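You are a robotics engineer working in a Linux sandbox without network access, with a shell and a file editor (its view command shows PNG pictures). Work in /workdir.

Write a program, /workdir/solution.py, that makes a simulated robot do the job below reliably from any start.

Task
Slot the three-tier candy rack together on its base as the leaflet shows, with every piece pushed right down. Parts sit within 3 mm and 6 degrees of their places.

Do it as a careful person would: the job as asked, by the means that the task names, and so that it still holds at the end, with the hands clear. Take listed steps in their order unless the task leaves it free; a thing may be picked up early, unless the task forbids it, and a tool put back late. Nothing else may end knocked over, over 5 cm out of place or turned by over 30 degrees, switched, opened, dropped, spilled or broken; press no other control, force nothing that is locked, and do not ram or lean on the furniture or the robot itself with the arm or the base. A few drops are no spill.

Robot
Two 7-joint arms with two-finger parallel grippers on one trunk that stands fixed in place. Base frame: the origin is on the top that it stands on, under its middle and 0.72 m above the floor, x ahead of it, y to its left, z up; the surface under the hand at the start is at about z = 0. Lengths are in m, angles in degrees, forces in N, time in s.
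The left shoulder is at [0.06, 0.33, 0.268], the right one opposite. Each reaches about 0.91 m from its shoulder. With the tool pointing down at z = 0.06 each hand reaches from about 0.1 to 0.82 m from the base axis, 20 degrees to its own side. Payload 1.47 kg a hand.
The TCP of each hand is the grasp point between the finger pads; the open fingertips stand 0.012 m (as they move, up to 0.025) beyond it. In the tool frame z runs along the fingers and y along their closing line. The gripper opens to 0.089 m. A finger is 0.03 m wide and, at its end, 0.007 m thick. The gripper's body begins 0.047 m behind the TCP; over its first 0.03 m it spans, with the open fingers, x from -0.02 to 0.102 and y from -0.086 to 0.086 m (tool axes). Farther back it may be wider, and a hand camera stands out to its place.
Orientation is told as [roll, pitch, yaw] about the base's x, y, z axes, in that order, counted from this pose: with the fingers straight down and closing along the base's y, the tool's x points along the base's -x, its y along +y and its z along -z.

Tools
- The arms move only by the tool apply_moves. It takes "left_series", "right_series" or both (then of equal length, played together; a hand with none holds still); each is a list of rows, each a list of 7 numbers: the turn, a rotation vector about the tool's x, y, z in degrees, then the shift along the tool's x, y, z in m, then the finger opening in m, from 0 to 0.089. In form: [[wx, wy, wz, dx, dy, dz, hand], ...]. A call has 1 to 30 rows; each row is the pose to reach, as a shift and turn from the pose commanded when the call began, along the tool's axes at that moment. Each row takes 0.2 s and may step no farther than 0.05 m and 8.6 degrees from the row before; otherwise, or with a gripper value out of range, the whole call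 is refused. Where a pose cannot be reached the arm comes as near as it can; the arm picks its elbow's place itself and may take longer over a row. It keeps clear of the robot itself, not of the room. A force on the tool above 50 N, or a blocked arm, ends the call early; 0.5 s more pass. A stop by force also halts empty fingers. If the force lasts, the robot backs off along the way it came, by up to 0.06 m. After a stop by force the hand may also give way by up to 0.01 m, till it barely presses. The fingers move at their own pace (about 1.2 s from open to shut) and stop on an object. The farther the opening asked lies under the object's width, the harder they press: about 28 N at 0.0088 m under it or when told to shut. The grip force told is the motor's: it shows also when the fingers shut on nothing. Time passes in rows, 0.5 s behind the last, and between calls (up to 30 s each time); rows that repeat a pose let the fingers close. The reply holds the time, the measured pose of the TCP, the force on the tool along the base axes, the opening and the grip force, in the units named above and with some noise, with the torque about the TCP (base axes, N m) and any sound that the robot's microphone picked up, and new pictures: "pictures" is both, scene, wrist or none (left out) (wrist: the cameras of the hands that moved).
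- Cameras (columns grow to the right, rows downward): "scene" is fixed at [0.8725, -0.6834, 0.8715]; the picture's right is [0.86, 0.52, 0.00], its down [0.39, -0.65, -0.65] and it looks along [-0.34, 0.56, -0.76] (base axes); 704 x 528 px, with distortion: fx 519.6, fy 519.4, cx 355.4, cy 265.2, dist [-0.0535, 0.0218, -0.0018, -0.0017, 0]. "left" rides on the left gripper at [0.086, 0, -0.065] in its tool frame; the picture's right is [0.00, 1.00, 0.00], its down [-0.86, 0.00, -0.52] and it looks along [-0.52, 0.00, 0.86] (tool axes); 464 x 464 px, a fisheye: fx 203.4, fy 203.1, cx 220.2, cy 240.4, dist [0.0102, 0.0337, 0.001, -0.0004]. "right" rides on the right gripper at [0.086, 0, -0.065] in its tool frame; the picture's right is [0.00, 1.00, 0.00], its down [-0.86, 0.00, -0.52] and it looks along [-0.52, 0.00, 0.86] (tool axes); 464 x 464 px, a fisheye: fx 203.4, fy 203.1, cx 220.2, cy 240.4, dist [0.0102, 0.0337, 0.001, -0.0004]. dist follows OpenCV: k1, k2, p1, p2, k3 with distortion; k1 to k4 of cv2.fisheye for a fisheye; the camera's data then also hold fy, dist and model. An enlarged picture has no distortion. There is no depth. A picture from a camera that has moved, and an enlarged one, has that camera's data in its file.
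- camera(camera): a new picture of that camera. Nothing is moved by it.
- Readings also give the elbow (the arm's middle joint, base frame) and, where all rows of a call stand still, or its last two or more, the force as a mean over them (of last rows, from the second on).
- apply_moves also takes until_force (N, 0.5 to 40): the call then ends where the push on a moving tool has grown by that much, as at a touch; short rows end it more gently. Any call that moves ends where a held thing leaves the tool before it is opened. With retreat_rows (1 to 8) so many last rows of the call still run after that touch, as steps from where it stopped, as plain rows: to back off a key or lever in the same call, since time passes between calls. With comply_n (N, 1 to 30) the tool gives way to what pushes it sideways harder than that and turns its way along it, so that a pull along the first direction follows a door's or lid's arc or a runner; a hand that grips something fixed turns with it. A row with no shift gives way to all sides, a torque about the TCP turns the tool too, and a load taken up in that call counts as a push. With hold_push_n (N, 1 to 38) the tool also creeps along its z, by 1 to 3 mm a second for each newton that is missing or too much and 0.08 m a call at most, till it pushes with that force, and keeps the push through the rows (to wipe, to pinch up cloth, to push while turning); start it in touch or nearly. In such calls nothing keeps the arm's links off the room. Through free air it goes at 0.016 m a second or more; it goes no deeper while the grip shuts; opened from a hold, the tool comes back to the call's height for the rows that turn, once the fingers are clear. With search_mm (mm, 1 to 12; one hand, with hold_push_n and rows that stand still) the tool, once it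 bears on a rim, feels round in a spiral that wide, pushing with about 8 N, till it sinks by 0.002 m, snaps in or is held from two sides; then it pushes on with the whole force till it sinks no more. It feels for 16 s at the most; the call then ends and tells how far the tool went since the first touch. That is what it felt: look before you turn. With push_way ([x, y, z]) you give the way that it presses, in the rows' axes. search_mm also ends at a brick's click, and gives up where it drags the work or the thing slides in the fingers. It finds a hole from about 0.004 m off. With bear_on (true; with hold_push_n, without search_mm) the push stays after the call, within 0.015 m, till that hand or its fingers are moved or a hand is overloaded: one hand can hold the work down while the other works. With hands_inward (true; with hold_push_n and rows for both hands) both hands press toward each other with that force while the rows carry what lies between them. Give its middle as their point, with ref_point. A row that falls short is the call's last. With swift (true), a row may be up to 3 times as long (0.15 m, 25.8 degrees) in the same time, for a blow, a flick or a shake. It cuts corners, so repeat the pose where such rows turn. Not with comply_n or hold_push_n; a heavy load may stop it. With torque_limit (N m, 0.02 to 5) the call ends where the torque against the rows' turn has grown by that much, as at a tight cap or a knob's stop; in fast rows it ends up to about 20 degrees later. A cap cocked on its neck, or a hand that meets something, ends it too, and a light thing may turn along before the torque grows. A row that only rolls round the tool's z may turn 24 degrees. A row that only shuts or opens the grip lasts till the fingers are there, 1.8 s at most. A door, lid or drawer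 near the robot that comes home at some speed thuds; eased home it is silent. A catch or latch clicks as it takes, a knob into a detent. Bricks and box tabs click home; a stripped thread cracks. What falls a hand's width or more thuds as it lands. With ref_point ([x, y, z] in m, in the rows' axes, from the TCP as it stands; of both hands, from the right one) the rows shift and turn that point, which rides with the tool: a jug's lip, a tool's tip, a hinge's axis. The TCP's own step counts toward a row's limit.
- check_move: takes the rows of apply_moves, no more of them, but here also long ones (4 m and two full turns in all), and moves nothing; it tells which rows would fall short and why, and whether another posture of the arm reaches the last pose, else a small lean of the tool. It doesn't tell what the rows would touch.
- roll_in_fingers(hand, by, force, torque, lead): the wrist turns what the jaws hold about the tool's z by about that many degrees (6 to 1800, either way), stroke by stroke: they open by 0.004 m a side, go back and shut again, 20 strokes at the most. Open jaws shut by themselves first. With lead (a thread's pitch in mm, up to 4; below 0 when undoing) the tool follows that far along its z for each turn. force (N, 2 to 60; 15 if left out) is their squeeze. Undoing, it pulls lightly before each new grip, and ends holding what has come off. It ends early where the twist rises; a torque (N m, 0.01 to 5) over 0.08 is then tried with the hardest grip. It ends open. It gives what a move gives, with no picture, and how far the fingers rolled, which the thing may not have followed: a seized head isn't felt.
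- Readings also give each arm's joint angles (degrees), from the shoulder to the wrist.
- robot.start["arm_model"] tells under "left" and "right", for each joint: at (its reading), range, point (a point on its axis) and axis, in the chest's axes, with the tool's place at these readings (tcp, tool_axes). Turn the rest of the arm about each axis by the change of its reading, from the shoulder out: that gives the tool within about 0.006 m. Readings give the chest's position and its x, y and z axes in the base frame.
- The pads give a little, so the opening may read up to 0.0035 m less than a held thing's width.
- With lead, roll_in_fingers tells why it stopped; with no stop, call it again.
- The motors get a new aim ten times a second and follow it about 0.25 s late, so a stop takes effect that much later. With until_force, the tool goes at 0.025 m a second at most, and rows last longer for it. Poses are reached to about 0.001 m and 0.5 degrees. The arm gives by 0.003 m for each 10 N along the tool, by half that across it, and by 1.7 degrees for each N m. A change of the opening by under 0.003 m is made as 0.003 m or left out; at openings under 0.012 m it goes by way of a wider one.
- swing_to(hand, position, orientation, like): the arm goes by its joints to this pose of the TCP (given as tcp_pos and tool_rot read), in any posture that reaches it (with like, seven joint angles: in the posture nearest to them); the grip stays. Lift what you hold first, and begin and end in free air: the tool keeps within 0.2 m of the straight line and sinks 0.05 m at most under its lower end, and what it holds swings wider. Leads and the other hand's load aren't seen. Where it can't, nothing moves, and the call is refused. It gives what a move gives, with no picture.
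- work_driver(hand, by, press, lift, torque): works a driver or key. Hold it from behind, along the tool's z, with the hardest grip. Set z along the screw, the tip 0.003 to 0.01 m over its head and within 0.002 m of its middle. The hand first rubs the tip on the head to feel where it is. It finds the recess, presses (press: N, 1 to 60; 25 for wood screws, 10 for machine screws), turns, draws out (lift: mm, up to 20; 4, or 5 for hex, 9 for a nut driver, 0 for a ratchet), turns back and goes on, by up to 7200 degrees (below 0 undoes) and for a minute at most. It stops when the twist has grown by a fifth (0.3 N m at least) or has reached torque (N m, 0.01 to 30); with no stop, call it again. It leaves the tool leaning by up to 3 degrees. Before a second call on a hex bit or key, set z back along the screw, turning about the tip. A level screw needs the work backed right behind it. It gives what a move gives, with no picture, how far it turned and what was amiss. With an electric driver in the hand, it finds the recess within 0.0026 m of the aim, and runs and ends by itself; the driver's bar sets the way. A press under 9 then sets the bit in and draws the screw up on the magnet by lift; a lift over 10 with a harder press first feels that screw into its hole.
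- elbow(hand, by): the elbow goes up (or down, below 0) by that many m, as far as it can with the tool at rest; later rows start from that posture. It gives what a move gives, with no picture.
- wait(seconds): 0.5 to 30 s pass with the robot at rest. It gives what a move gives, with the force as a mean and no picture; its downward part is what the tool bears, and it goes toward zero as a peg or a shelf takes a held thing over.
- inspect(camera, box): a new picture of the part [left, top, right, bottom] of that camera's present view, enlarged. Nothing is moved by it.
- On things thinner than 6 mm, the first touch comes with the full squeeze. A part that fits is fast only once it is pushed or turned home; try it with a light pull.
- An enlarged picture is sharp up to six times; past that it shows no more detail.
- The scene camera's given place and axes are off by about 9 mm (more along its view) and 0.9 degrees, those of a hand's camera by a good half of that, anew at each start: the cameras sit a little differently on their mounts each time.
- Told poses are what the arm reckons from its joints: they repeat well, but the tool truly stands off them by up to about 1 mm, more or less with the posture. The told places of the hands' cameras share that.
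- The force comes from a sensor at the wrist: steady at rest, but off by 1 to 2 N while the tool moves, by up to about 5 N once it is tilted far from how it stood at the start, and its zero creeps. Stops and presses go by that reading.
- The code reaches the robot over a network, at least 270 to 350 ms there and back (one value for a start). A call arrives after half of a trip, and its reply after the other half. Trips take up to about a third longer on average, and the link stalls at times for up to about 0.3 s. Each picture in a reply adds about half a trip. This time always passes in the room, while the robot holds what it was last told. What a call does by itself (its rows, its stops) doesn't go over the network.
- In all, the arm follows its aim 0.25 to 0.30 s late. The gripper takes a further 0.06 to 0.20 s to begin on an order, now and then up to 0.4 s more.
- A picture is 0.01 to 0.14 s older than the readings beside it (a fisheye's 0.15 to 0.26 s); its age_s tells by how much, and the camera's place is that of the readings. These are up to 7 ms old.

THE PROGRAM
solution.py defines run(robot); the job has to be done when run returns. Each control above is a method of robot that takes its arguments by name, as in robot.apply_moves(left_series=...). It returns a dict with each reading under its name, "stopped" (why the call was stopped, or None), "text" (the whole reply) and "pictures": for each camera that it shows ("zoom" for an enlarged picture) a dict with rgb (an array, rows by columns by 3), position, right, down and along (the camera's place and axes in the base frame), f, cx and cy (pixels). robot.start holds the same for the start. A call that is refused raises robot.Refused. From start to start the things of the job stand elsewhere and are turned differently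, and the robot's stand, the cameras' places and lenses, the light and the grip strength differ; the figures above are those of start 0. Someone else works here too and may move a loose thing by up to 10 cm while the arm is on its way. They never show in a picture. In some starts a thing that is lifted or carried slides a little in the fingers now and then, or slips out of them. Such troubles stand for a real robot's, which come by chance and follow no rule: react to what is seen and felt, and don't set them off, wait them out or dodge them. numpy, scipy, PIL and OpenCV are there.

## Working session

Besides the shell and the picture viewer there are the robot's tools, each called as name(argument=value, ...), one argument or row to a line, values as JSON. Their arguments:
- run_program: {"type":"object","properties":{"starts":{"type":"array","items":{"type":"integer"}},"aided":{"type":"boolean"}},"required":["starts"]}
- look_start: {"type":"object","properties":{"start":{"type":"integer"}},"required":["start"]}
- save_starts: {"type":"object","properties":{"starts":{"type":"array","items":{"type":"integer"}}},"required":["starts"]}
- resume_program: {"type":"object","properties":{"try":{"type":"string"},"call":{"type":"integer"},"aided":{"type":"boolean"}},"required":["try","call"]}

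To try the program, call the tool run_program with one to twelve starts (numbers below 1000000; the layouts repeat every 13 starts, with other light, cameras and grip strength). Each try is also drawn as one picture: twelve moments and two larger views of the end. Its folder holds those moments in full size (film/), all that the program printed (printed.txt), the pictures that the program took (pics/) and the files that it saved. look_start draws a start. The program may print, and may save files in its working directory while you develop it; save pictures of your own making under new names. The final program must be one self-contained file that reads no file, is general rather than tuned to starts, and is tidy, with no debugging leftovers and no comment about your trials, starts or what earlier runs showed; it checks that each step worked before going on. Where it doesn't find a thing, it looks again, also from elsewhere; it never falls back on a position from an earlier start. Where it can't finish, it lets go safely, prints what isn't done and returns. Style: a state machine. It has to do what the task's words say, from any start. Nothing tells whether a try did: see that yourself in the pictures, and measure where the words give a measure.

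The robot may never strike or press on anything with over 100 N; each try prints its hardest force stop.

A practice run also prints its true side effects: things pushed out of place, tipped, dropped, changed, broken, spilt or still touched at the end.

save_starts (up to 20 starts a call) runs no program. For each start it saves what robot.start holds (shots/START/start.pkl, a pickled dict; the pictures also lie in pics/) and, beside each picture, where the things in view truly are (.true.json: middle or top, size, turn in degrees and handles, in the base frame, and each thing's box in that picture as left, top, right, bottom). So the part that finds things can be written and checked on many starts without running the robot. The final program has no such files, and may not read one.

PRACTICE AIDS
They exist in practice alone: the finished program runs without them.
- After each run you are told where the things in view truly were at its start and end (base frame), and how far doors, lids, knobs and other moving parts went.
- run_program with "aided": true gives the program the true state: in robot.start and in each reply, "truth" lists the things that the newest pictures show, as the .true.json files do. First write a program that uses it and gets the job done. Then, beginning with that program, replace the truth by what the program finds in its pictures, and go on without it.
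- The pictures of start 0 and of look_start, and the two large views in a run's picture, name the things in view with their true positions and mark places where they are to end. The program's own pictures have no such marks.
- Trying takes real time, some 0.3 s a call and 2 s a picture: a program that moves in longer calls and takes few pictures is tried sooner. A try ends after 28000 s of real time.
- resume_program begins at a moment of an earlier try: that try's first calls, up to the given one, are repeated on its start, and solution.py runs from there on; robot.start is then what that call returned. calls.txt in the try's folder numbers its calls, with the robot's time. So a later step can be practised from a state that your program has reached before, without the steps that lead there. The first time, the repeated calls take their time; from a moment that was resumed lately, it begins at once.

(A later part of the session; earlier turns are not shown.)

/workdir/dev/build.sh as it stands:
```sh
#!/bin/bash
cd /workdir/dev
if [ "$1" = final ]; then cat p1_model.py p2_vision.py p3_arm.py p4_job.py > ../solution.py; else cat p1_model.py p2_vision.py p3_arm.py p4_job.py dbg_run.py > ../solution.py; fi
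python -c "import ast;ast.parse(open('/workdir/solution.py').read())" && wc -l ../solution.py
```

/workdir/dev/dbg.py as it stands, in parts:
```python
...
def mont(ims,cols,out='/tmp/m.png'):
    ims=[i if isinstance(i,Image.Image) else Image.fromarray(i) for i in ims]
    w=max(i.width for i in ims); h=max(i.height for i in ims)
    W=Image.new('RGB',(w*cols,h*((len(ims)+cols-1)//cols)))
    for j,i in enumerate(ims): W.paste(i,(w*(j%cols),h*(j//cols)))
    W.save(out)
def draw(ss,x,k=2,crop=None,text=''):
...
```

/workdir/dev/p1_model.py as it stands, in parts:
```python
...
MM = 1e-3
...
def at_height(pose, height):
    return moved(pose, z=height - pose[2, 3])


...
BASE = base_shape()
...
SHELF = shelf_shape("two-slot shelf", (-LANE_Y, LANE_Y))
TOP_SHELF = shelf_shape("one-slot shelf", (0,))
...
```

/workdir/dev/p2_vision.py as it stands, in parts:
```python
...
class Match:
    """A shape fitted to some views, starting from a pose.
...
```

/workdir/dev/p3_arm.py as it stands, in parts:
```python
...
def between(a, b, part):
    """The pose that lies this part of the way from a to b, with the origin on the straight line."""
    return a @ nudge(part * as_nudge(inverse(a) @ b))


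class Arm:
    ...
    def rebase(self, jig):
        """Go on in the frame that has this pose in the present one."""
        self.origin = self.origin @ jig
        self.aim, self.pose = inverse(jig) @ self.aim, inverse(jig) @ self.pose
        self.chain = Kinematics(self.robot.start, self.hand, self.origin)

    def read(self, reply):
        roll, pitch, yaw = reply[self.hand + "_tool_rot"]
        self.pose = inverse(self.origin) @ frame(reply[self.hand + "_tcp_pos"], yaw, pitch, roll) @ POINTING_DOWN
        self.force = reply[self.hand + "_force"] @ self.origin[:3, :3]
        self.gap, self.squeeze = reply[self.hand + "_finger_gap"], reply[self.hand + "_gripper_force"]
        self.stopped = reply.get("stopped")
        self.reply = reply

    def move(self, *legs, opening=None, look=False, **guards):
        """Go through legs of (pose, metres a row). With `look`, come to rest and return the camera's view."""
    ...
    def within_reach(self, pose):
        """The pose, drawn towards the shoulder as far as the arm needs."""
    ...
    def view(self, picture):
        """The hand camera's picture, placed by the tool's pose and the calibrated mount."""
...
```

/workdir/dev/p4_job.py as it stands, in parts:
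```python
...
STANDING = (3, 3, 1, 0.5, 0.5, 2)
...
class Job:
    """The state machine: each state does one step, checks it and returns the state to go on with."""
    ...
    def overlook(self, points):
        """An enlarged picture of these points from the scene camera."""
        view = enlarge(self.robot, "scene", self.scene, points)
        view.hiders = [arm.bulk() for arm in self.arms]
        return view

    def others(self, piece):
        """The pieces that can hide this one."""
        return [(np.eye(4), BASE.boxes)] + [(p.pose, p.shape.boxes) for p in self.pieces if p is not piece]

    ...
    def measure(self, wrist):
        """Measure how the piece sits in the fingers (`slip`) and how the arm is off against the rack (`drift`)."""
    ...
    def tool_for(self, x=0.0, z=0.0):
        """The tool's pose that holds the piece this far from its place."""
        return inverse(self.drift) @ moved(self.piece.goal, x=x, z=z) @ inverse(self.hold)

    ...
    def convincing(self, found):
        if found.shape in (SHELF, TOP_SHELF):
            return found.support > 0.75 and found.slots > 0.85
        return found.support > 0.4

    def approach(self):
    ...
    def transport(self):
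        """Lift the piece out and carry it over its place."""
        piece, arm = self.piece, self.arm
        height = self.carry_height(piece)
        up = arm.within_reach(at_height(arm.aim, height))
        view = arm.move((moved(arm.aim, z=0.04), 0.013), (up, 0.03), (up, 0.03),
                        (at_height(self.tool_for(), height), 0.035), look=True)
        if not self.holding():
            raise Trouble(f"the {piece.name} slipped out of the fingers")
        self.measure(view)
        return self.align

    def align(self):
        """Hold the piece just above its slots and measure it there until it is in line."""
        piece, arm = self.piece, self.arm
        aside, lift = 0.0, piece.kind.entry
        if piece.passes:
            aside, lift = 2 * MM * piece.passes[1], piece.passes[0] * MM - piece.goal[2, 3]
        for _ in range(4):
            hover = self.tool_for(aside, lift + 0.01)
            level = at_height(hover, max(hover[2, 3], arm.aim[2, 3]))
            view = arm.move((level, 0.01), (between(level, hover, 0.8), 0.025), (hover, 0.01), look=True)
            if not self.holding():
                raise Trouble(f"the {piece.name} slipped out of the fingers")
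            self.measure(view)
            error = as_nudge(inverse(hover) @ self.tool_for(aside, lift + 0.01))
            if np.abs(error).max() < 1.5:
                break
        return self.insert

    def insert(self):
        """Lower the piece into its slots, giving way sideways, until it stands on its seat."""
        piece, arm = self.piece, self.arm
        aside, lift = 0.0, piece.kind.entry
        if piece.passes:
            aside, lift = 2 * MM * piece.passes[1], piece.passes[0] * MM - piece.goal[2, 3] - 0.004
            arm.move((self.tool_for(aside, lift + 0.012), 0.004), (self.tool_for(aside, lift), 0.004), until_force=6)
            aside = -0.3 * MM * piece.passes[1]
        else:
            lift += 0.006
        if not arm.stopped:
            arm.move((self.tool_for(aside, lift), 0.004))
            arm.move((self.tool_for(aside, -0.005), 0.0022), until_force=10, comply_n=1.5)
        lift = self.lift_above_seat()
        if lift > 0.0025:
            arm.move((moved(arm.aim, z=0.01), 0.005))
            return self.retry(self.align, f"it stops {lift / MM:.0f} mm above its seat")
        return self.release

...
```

View /workdir/runs/012_start1/film.png

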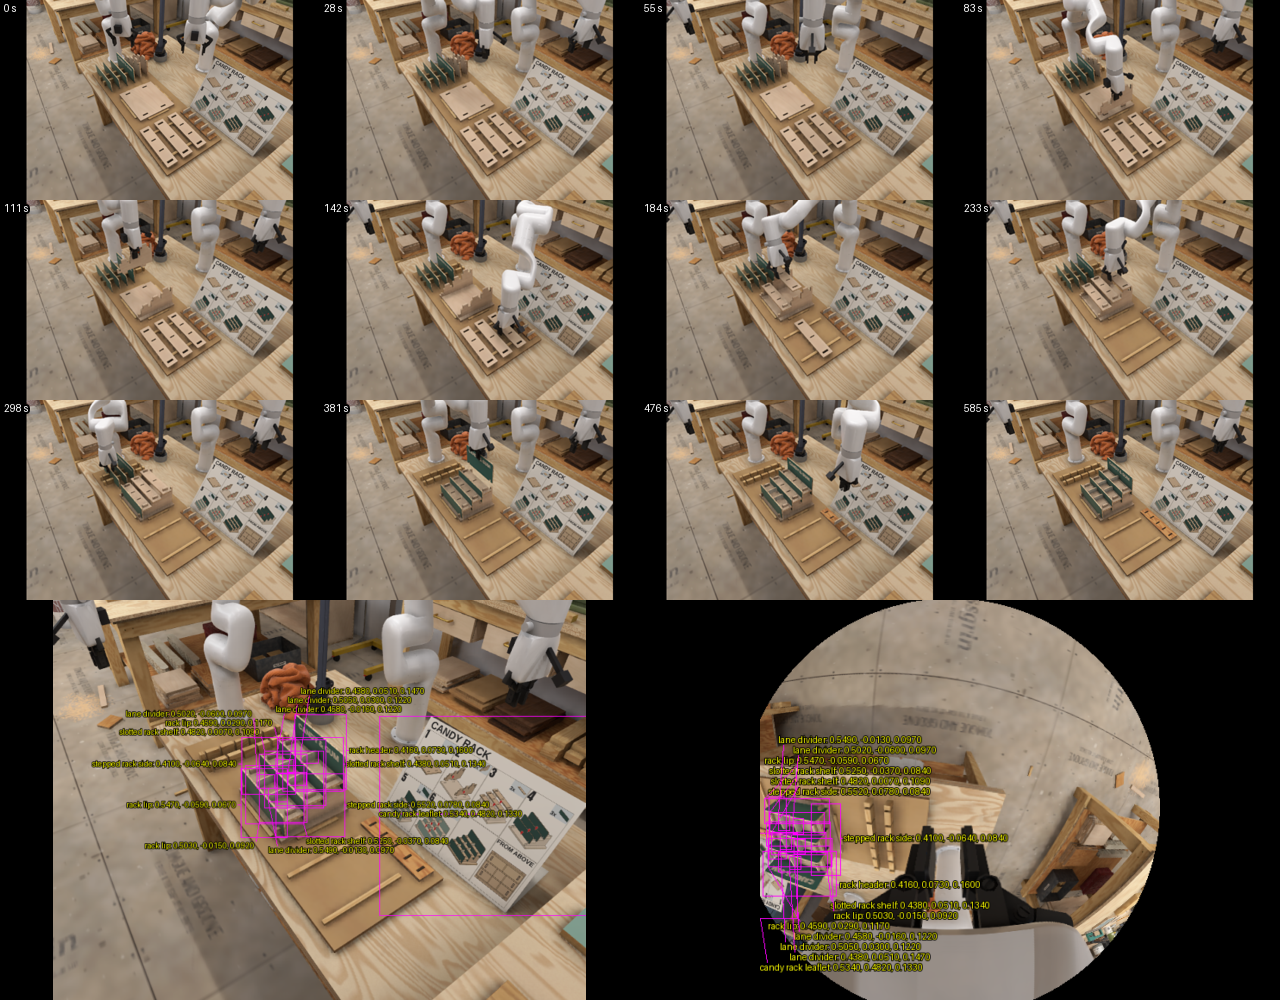

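```bash
cd /workdir; grep -v "match\|choose" runs/012_start3/notes.txt | cut -c1-190 | grep -v "find\|approach\|grasp" 
```

```text
1 survey  0  cpu 3.0
1 calibrate  28.6 right mount [-0.76, 1.1, -3.42, 0.2, -0.19, -0.56] jig err [-1.15, -0.27, 0.3, 0.01, 0.0, 0.06] cpu 1.8
10 calibrate  52.4 left mount [1.5, -4.89, -4.83, 0.45, -0.06, 0.55] jig err [0.23, -0.11, -0.16, 0.01, -0.05, 0.01] cpu 1.5
18 register  58.4  cpu 0.4
      measure 27 slip [-0.3  1.  -0.7  0.3  0.2  0.1] drift [ 0.4 -0.3 -0.1  0.1 -0.3 -0. ] err [0.1 0.1 0.2 0.1 0.1 0. ] sup 0.72/296 0.74/531 rack 0.98
26 transport left side 76.7 at [ -0.5   0.6 162.3   0.6   0.2  -0.2] F [-0.4 -0.2 -1.5] true-est [ 0.3  0.1 -1.2] tilt 1 cpu 0.9
      measure 29 slip [-0.3  1.1 -0.9  0.2  0.1  0.1] drift [ 0.3 -0.7  0.5  0.1 -0.2 -0. ] err [0.1 0.1 0.2 0.1 0.1 0. ] sup 0.76/295 0.79/495 rack 0.90
28 align left side 81.2 at [ 1.1 -0.2 23.3 -0.2 -0.  -0.2] F [-0.6 -0.3 -1.4] true-est [-0.1  0.  -0.3] tilt 0 cpu 0.8
30 insert left side 87.2 at [-0.   0.4  0.2 -0.2 -0.  -0.2] F [-0.7 -0.5  0.3] true-est [ 0.  -0.6 -0.2] tilt 0 cpu 0.0
32 release left side 90.8 true err [0. 0. 0.] tilt 0 cpu 0.2
      measure 42 slip [-2.4  0.8 -1.2  0.4  0.3  0.3] drift [ 0.3 -0.3  0.   0.  -0.1 -0.2] err [0.1 0.1 0.1 0.1 0.1 0. ] sup 0.66/311 0.82/566 rack 0.75
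41 transport right side 111.9 at [ -1.8  -0.1 163.7   0.3  -0.3  -0.1] F [-0.5 -0.2 -1.4] true-est [ 0.1 -0.6 -0.7] tilt 0 cpu 0.9
      measure 44 slip [-2.3  0.8 -1.2  0.4  0.3  0.3] drift [ 0.3 -0.   0.5  0.  -0.  -0. ] err [0.1 0.1 0.1 0.1 0.1 0. ] sup 0.66/311 0.73/545 rack 0.80
43 align right side 116.5 at [-0.  -0.7 23.5 -0.   0.  -0.2] F [-0.4 -0.3 -1.2] true-est [ 0.  -0.3 -0.5] tilt 0 cpu 1.0
45 insert right side 122.5 at [ 0.3  0.3  0.3 -0.   0.  -0.2] F [-0.3 -0.4 -0.5] true-est [-0.3 -0.4 -0.3] tilt 0 cpu 0.0
47 release right side 126.1 true err [0. 0. 0.] tilt 0 cpu 0.1
      measure 58 slip [-0.8  0.2 -0.2 -0.1 -0.1 -0.1] drift [ 0.  -0.3  0.4  0.1 -0.   0.1] err [0.1 0.1 0.1 0.2 0.  0. ] sup 0.81/308 0.81/124 rack 0.77
57 transport shelf 1 150.6 at [ -0.5   0.6 101.5  -0.3   0.1   0. ] F [ 0.3 -0.5 -0.4] true-est [ 0.5  0.4 -0. ] tilt 0 cpu 0.8
      measure 60 slip [-0.7  0.3 -0.1  0.2 -0.2 -0. ] drift [ 0.4 -0.2  0.1 -0.1 -0.1  0. ] err [0.1 0.1 0.1 0.2 0.  0. ] sup 0.88/308 0.83/117 rack 0.74
59 align shelf 1 154.4 at [ 0.7 -0.4 34.   0.4  0.  -0.1] F [ 0.3 -0.  -0.8] true-est [-0.7  0.4 -0.5] tilt 0 cpu 1.0
61 insert shelf 1 161.3 at [-0.6 -0.5  0.3  0.3  0.  -0. ] F [-2.4  1.2  7.8] true-est [-0.4 -0.5  0.2] tilt 0 cpu 0.0
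63 release shelf 1 165.2 true err [ 1.  -1.   0.5] tilt 0 cpu 0.1
      measure 73 slip [-0.8  0.2 -0.3 -0.2  0.   0.1] drift [-0.1 -0.4  0.4  0.1 -0.1 -0. ] err [0.1 0.1 0.1 0.2 0.  0. ] sup 0.87/308 0.85/130 rack 0.81
72 transport shelf 2 185.7 at [-0.1  0.5 76.6  0.1 -0.  -0.1] F [-0.  -0.2 -0.5] true-est [ 0.1 -0.6 -0.1] tilt 0 cpu 1.0
      measure 75 slip [-0.7  0.2 -0.4  0.   0.1  0. ] drift [ 0.4 -0.3  0.5  0.1 -0.   0. ] err [0.  0.1 0.1 0.2 0.  0. ] sup 0.80/308 0.83/127 rack 0.81
74 align shelf 2 189.3 at [ 0.8  0.2 34.2  0.3 -0.2 -0. ] F [ 0.4 -0.1 -0.6] true-est [ 0.2 -0.2  0.3] tilt 0 cpu 1.1
76 insert shelf 2 196.3 at [-0.4 -0.6  0.2  0.  -0.1  0.1] F [-0.8  1.   6.8] true-est [ 0.4 -0.4  0.3] tilt 0 cpu 0.0
78 release shelf 2 200.3 true err [1.  0.  0.5] tilt 0 cpu 0.1
      measure 88 slip [-0.7  0.3 -0.3 -0.1  0.   0.2] drift [ 0.1 -0.5  0.5  0.2 -0.  -0.1] err [0.1 0.1 0.1 0.1 0.  0. ] sup 0.86/272 0.87/139 rack 0.80
87 transport shelf 3 219.4 at [-0.4  0.3 52.1  0.3  0.  -0.1] F [ 0.6  0.1 -0.6] true-est [ 0.4 -0.3 -0.6] tilt 0 cpu 1.1
      measure 90 slip [-0.7  0.3 -0.3  0.1  0.   0.2] drift [ 0.4 -0.7  0.6 -0.  -0.1 -0. ] err [0.1 0.1 0.1 0.1 0.  0. ] sup 0.84/272 0.95/136 rack 0.78
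89 align shelf 3 223.0 at [ 0.8 -0.  34.1 -0.1  0.2 -0.1] F [ 0.1 -0.  -0.8] true-est [0.3 0.  0.4] tilt 0 cpu 1.1
91 insert shelf 3 229.8 at [-0.5 -0.2 -0.1  0.1  0.2 -0.1] F [-1.6  1.   7.9] true-est [-0.5 -0.8  0.6] tilt 0 cpu 0.0
93 release shelf 3 233.9 true err [1.  0.  0.5] tilt 0 cpu 0.1
      measure 104 slip [ 1.2  0.7 -1.3 -0.2 -0.3  0.2] drift [ 0.8 -1.2  0.3 -0.1 -0.  -0.2] err [0.6 0.1 0.6 0.1 0.1 0. ] sup 0.58/150 0.87/228 rack 0.68
103 transport lip 1 258.1 at [  0.9   1.4 153.4  -0.2   0.3  -0. ] F [-0.2 -0.2 -0.9] true-est [-0.1 -0.6  0.1] tilt 0 cpu 1.1
      measure 106 slip [ 0.5  0.6  0.1 -0.2 -0.2  0.2] drift [ 0.6 -1.7  0.1 -0.2  0.  -0.1] err [0.4 0.1 0.3 0.1 0.1 0. ] sup 0.51/151 0.87/208 rack 0.80
105 align lip 1 262.3 at [-1.2 -0.2 67.8  0.1 -0.  -0.1] F [-0.4 -0.1 -0.8] true-est [ 1.2 -0.7  0.7] tilt 0 cpu 1.1
107 insert lip 1 273.4 at [-0.3  0.  -0.7  0.1  0.1 -0.1] F [-2.  -1.1  6. ] true-est [0.3 0.1 1.2] tilt 1 cpu 0.0
110 release lip 1 277.4 true err [-0.   0.   0.5] tilt 0 cpu 0.1
      measure 120 slip [-0.8  0.6 -1.4  0.3  0.1  0.3] drift [ 0.8 -1.2  0.4 -0.  -0.1 -0.2] err [0.5 0.1 0.4 0.1 0.1 0. ] sup 0.62/152 0.80/247 rack 0.72
119 transport lip 2 298.4 at [  0.1   0.7 128.    0.1   0.1  -0.1] F [-0.4 -0.4 -0.9] true-est [-0.2 -0.6 -0.5] tilt 0 cpu 1.2
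      measure 122 slip [-0.4  0.6 -0.8  0.3  0.   0.2] drift [ 0.6 -1.2  0.1 -0.2  0.  -0.2] err [0.2 0.1 0.2 0.1 0.1 0. ] sup 0.50/152 0.82/238 rack 0.73
121 align lip 2 302.5 at [-0.1 -2.2 69.   0.   0.1 -0.1] F [-0.3 -0.3 -0.8] true-est [ 0.   0.2 -0.5] tilt 0 cpu 1.3
123 insert lip 2 313.6 at [ 0.1 -0.4  0.4  0.1  0.1 -0.1] F [-3.3 -2.   7.7] true-est [-0.2  0.5  0.1] tilt 0 cpu 0.0
126 release lip 2 317.5 true err [-0.   0.   0.5] tilt 0 cpu 0.1
      measure 136 slip [-0.2  0.6 -0.8  0.2  0.1  0.2] drift [ 0.8 -1.4  0.2 -0.1 -0.  -0.1] err [0.4 0.1 0.3 0.1 0.1 0. ] sup 0.61/151 0.80/255 rack 0.76
135 transport lip 3 337.8 at [  1.2   0.8 102.4   0.1  -0.4  -0.2] F [-0.1 -0.3 -0.4] true-est [ 0.  -0.7 -0.9] tilt 0 cpu 1.4
      measure 138 slip [ 0.2  0.5 -1.   0.1  0.1  0.2] drift [ 0.3 -1.3  0.4 -0.  -0.  -0.2] err [0.2 0.1 0.1 0.1 0.1 0. ] sup 0.55/151 0.80/252 rack 0.77
137 align lip 3 341.9 at [-0.1 -2.5 69.1 -0.1  0.2 -0.1] F [-0.2 -0.2 -0.5] true-est [-0.  -0.6 -0.6] tilt 0 cpu 1.4
139 insert lip 3 351.5 at [ 0.6 -1.2 43.9 -0.3 -0.  -0.1] F [-0.4 -0.3 -0.8] true-est [-0.6 -0.  -0.4] tilt 0 cpu 0.0
      measure 144 slip [ 0.8  1.4 -1.5  0.5  0.2  0.3] drift [ 0.6 -1.3 -0.  -0.2 -0.1 -0.2] err [0.3 0.1 0.2 0.1 0.1 0. ] sup 0.77/151 0.80/253 rack 0.78
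143 align lip 3 353.8 at [ 1.3 -2.9 69.7 -0.1 -0.1 -0.2] F [-0.2 -0.4 -0.7] true-est [-1.3 -0.1 -1.2] tilt 0 cpu 1.2
145 insert lip 3 365.2 at [ 1.  -0.3  1.6  0.  -0.2 -0.2] F [-0.5 -0.2  0.7] true-est [-1.9  0.3 -1.1] tilt 0 cpu 0.0
148 release lip 3 368.9 true err [-0.  -1.   0.5] tilt 0 cpu 0.1
      measure 158 slip [-0.3  0.6 -1.  -0.   0.3  0.2] drift [ 0.5 -1.  -0.3  0.1 -0.1 -0.2] err [0.3 0.1 0.2 0.1 0.1 0. ] sup 0.62/132 0.75/295 rack 0.79
157 transport header 387.6 at [ 0.3  0.1 79.3 -0.2 -0.3  0.2] F [-0.5 -0.4 -1.5] true-est [-1.  -0.2 -1.3] tilt 0 cpu 1.3
      measure 160 slip [-0.1  0.7 -1.2 -0.   0.3  0.2] drift [ 0.5 -1.3  0.1  0.  -0.1 -0.1] err [0.1 0.1 0.2 0.  0.1 0. ] sup 0.69/131 0.74/294 rack 0.77
159 align header 391.5 at [-0.3  2.1 43.9  0.   0.2  0.2] F [-0.6 -0.6 -1.3] true-est [-0.9 -0.1 -0.9] tilt 0 cpu 1.3
161 insert header 400.4 at [ 0.8 -0.2  1.   0.1  0.1  0.1] F [-1.2 -0.8  0.3] true-est [-0.9 -0.7 -1. ] tilt 0 cpu 0.0
164 release header 404.2 true err [-0.  0.  0.] tilt 0 cpu 0.1
   SLIP 174 transport divider 1 427.0 [ 0.  0. 21.  0.] -> [-2.9  0.2 20.8  0. ] gap 0.006
174 transport divider 1 427.0 at [ -6.1   7.6 160.9  -0.    0.1  -0. ] F [ 0.1 -0.2  0.3] true-est [-2.9 -0.3  0.1] tilt 0 cpu 0.0
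175 give_up divider 1 427.0  cpu 0.0
175 finish divider 1 432.2  cpu 0.2
```

```bash
cd /workdir/dev; cat > replay.py <<'E'
# offline helpers: rebuild views from a debug log
for f in 'p1_model p2_vision p3_arm p4_job dbg'.split(): exec(open('/workdir/dev/%s.py'%f).read())
class FakeRobot:
    class Refused(Exception): pass
    def __init__(s,start): s.start=start; s.next=None
    def inspect(s,**k): return s.next
def load(path): return pickle.load(open('/workdir/runs/'+path+'/log.pkl','rb'))
def job_at(log,snap,n):
    job=Job(FakeRobot(log[0][3]))
    for a in job.arms:
        a.rebase(snap['cal'][a.hand][1]); a.mount=snap['cal'][a.hand][0]
        a.read([l[3] for l in log[:n+1] if a.hand+'_tcp_pos' in l[3]][-1]); a.aim=a.pose
        if a.hand==snap['hand']: job.arm=a
    for p,a,b,c in zip(job.pieces,snap['poses'],snap['goals'],snap['done']): p.pose,p.goal,p.done=a,b,c
    job.piece=job.pieces[snap['piece']] if snap['piece'] is not None else None
    job.slip,job.drift,job.grip,job.scene.pose=snap['slip'].copy(),snap['drift'],snap['grip'],snap['scene']
    return job
def state_at(states,n): return [s for s in states if s['n0']<=n<s['n1']][-1]
def wrist_at(job,log,n):
    h=[h for h in log[n][3]['pictures'] if h in('left','right')][0]; a=[a for a in job.arms if a.hand==h][0]; a.read(log[n][3]); return a.view(log[n][3]['pictures'][h])
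def zoom_at(job,log,n):
    job.robot.next=log[n][3]; return job.overlook(BASE.points)
def remeasure(log,m):
    job=job_at(log,m,m['n']); w=wrist_at(job,log,m['n']); job.robot.next=log[m['n']+1][3]; job.measure(w); return job
E
cat > t14.py <<'E'
exec(open('replay.py').read())
log,states,ms=load(sys.argv[1]); ims=[]
for n in map(int,sys.argv[2:]):
    m=[m for m in ms if m['n'] in(n,n-1)][0]; job=remeasure(log,m); rack,held,x,e=job.last
    print(job.piece.name,x)
    ims+=[draw(held[:1]+rack,x,1.6),draw(held[1:],x,1.4)]
mont(ims,2)
E
python t14.py 012_start1 29 144
```

```text
left side [ 0.44 -0.34 -0.02 -0.04 -0.05  0.04 -0.06  0.44 -0.5  -0.01  0.    0.02]
lip 3 [ 2.2  -0.76 -0.24 -0.23 -0.03  0.04 -0.41  0.09 -0.25  0.04  0.03 -0.05]
```

View /tmp/m.png

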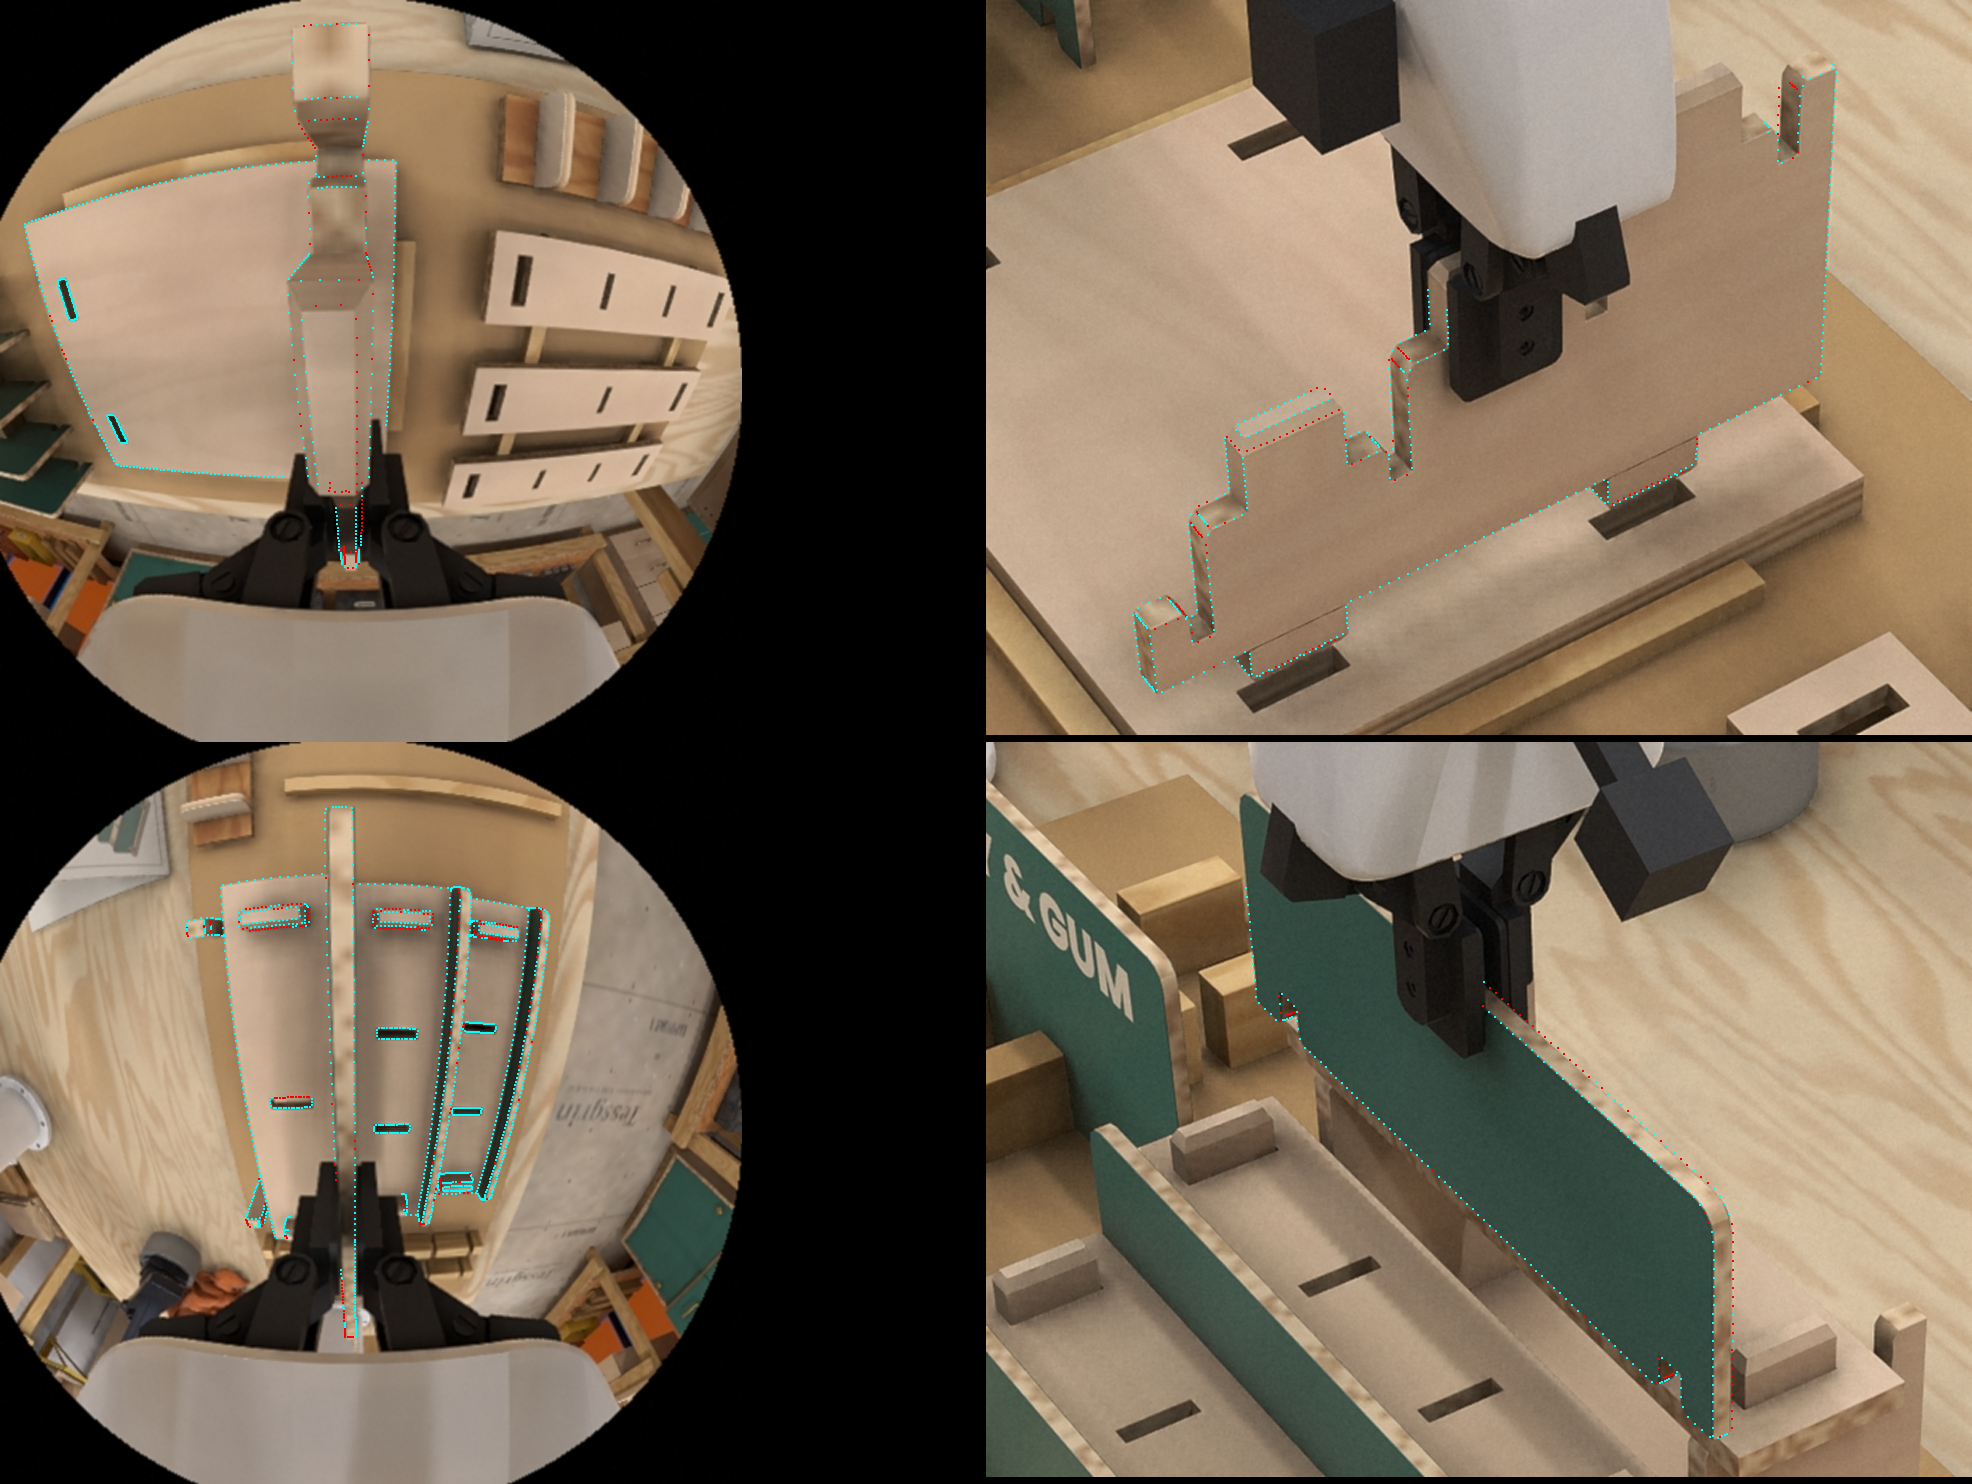

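```bash
cd /workdir/dev; python - <<'E'
s=open('p4_job.py').read()
s=s.replace('''                        (at_height(self.tool_for(), height), 0.035), look=True)''','''                        (arm.within_reach(at_height(self.tool_for(), height)), 0.035), look=True)''')
s=s.replace('''            level = at_height(hover, max(hover[2, 3], arm.aim[2, 3]))
            view = arm.move((level, 0.01), (between(level, hover, 0.8), 0.025), (hover, 0.01), look=True)
''','''            level = arm.within_reach(at_height(hover, max(hover[2, 3], arm.aim[2, 3])))
            clear = at_height(hover, min(level[2, 3], hover[2, 3] + 0.06))
            view = arm.move((level, 0.01), (clear, 0.025), (between(clear, hover, 0.7), 0.02), (hover, 0.01), look=True)
''')
s=s.replace("aside = -0.3 * MM * piece.passes[1]","aside = -1.0 * MM * piece.passes[1]")
s=s.replace('''        if found.shape in (SHELF, TOP_SHELF):
            return found.support > 0.75 and found.slots > 0.85''','''        if found.shape in (SHELF, TOP_SHELF):
            rival = Match([s.view for s in found.sightings], TOP_SHELF if found.shape is SHELF else SHELF, found.pose,
                          STANDING, self.others(self.piece))
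            return found.support > 0.7 and found.slots > max(0.6, rival.slots)''')
open('p4_job.py','w').write(s)
E
./build.sh
```

```text
1199 ../solution.py
```

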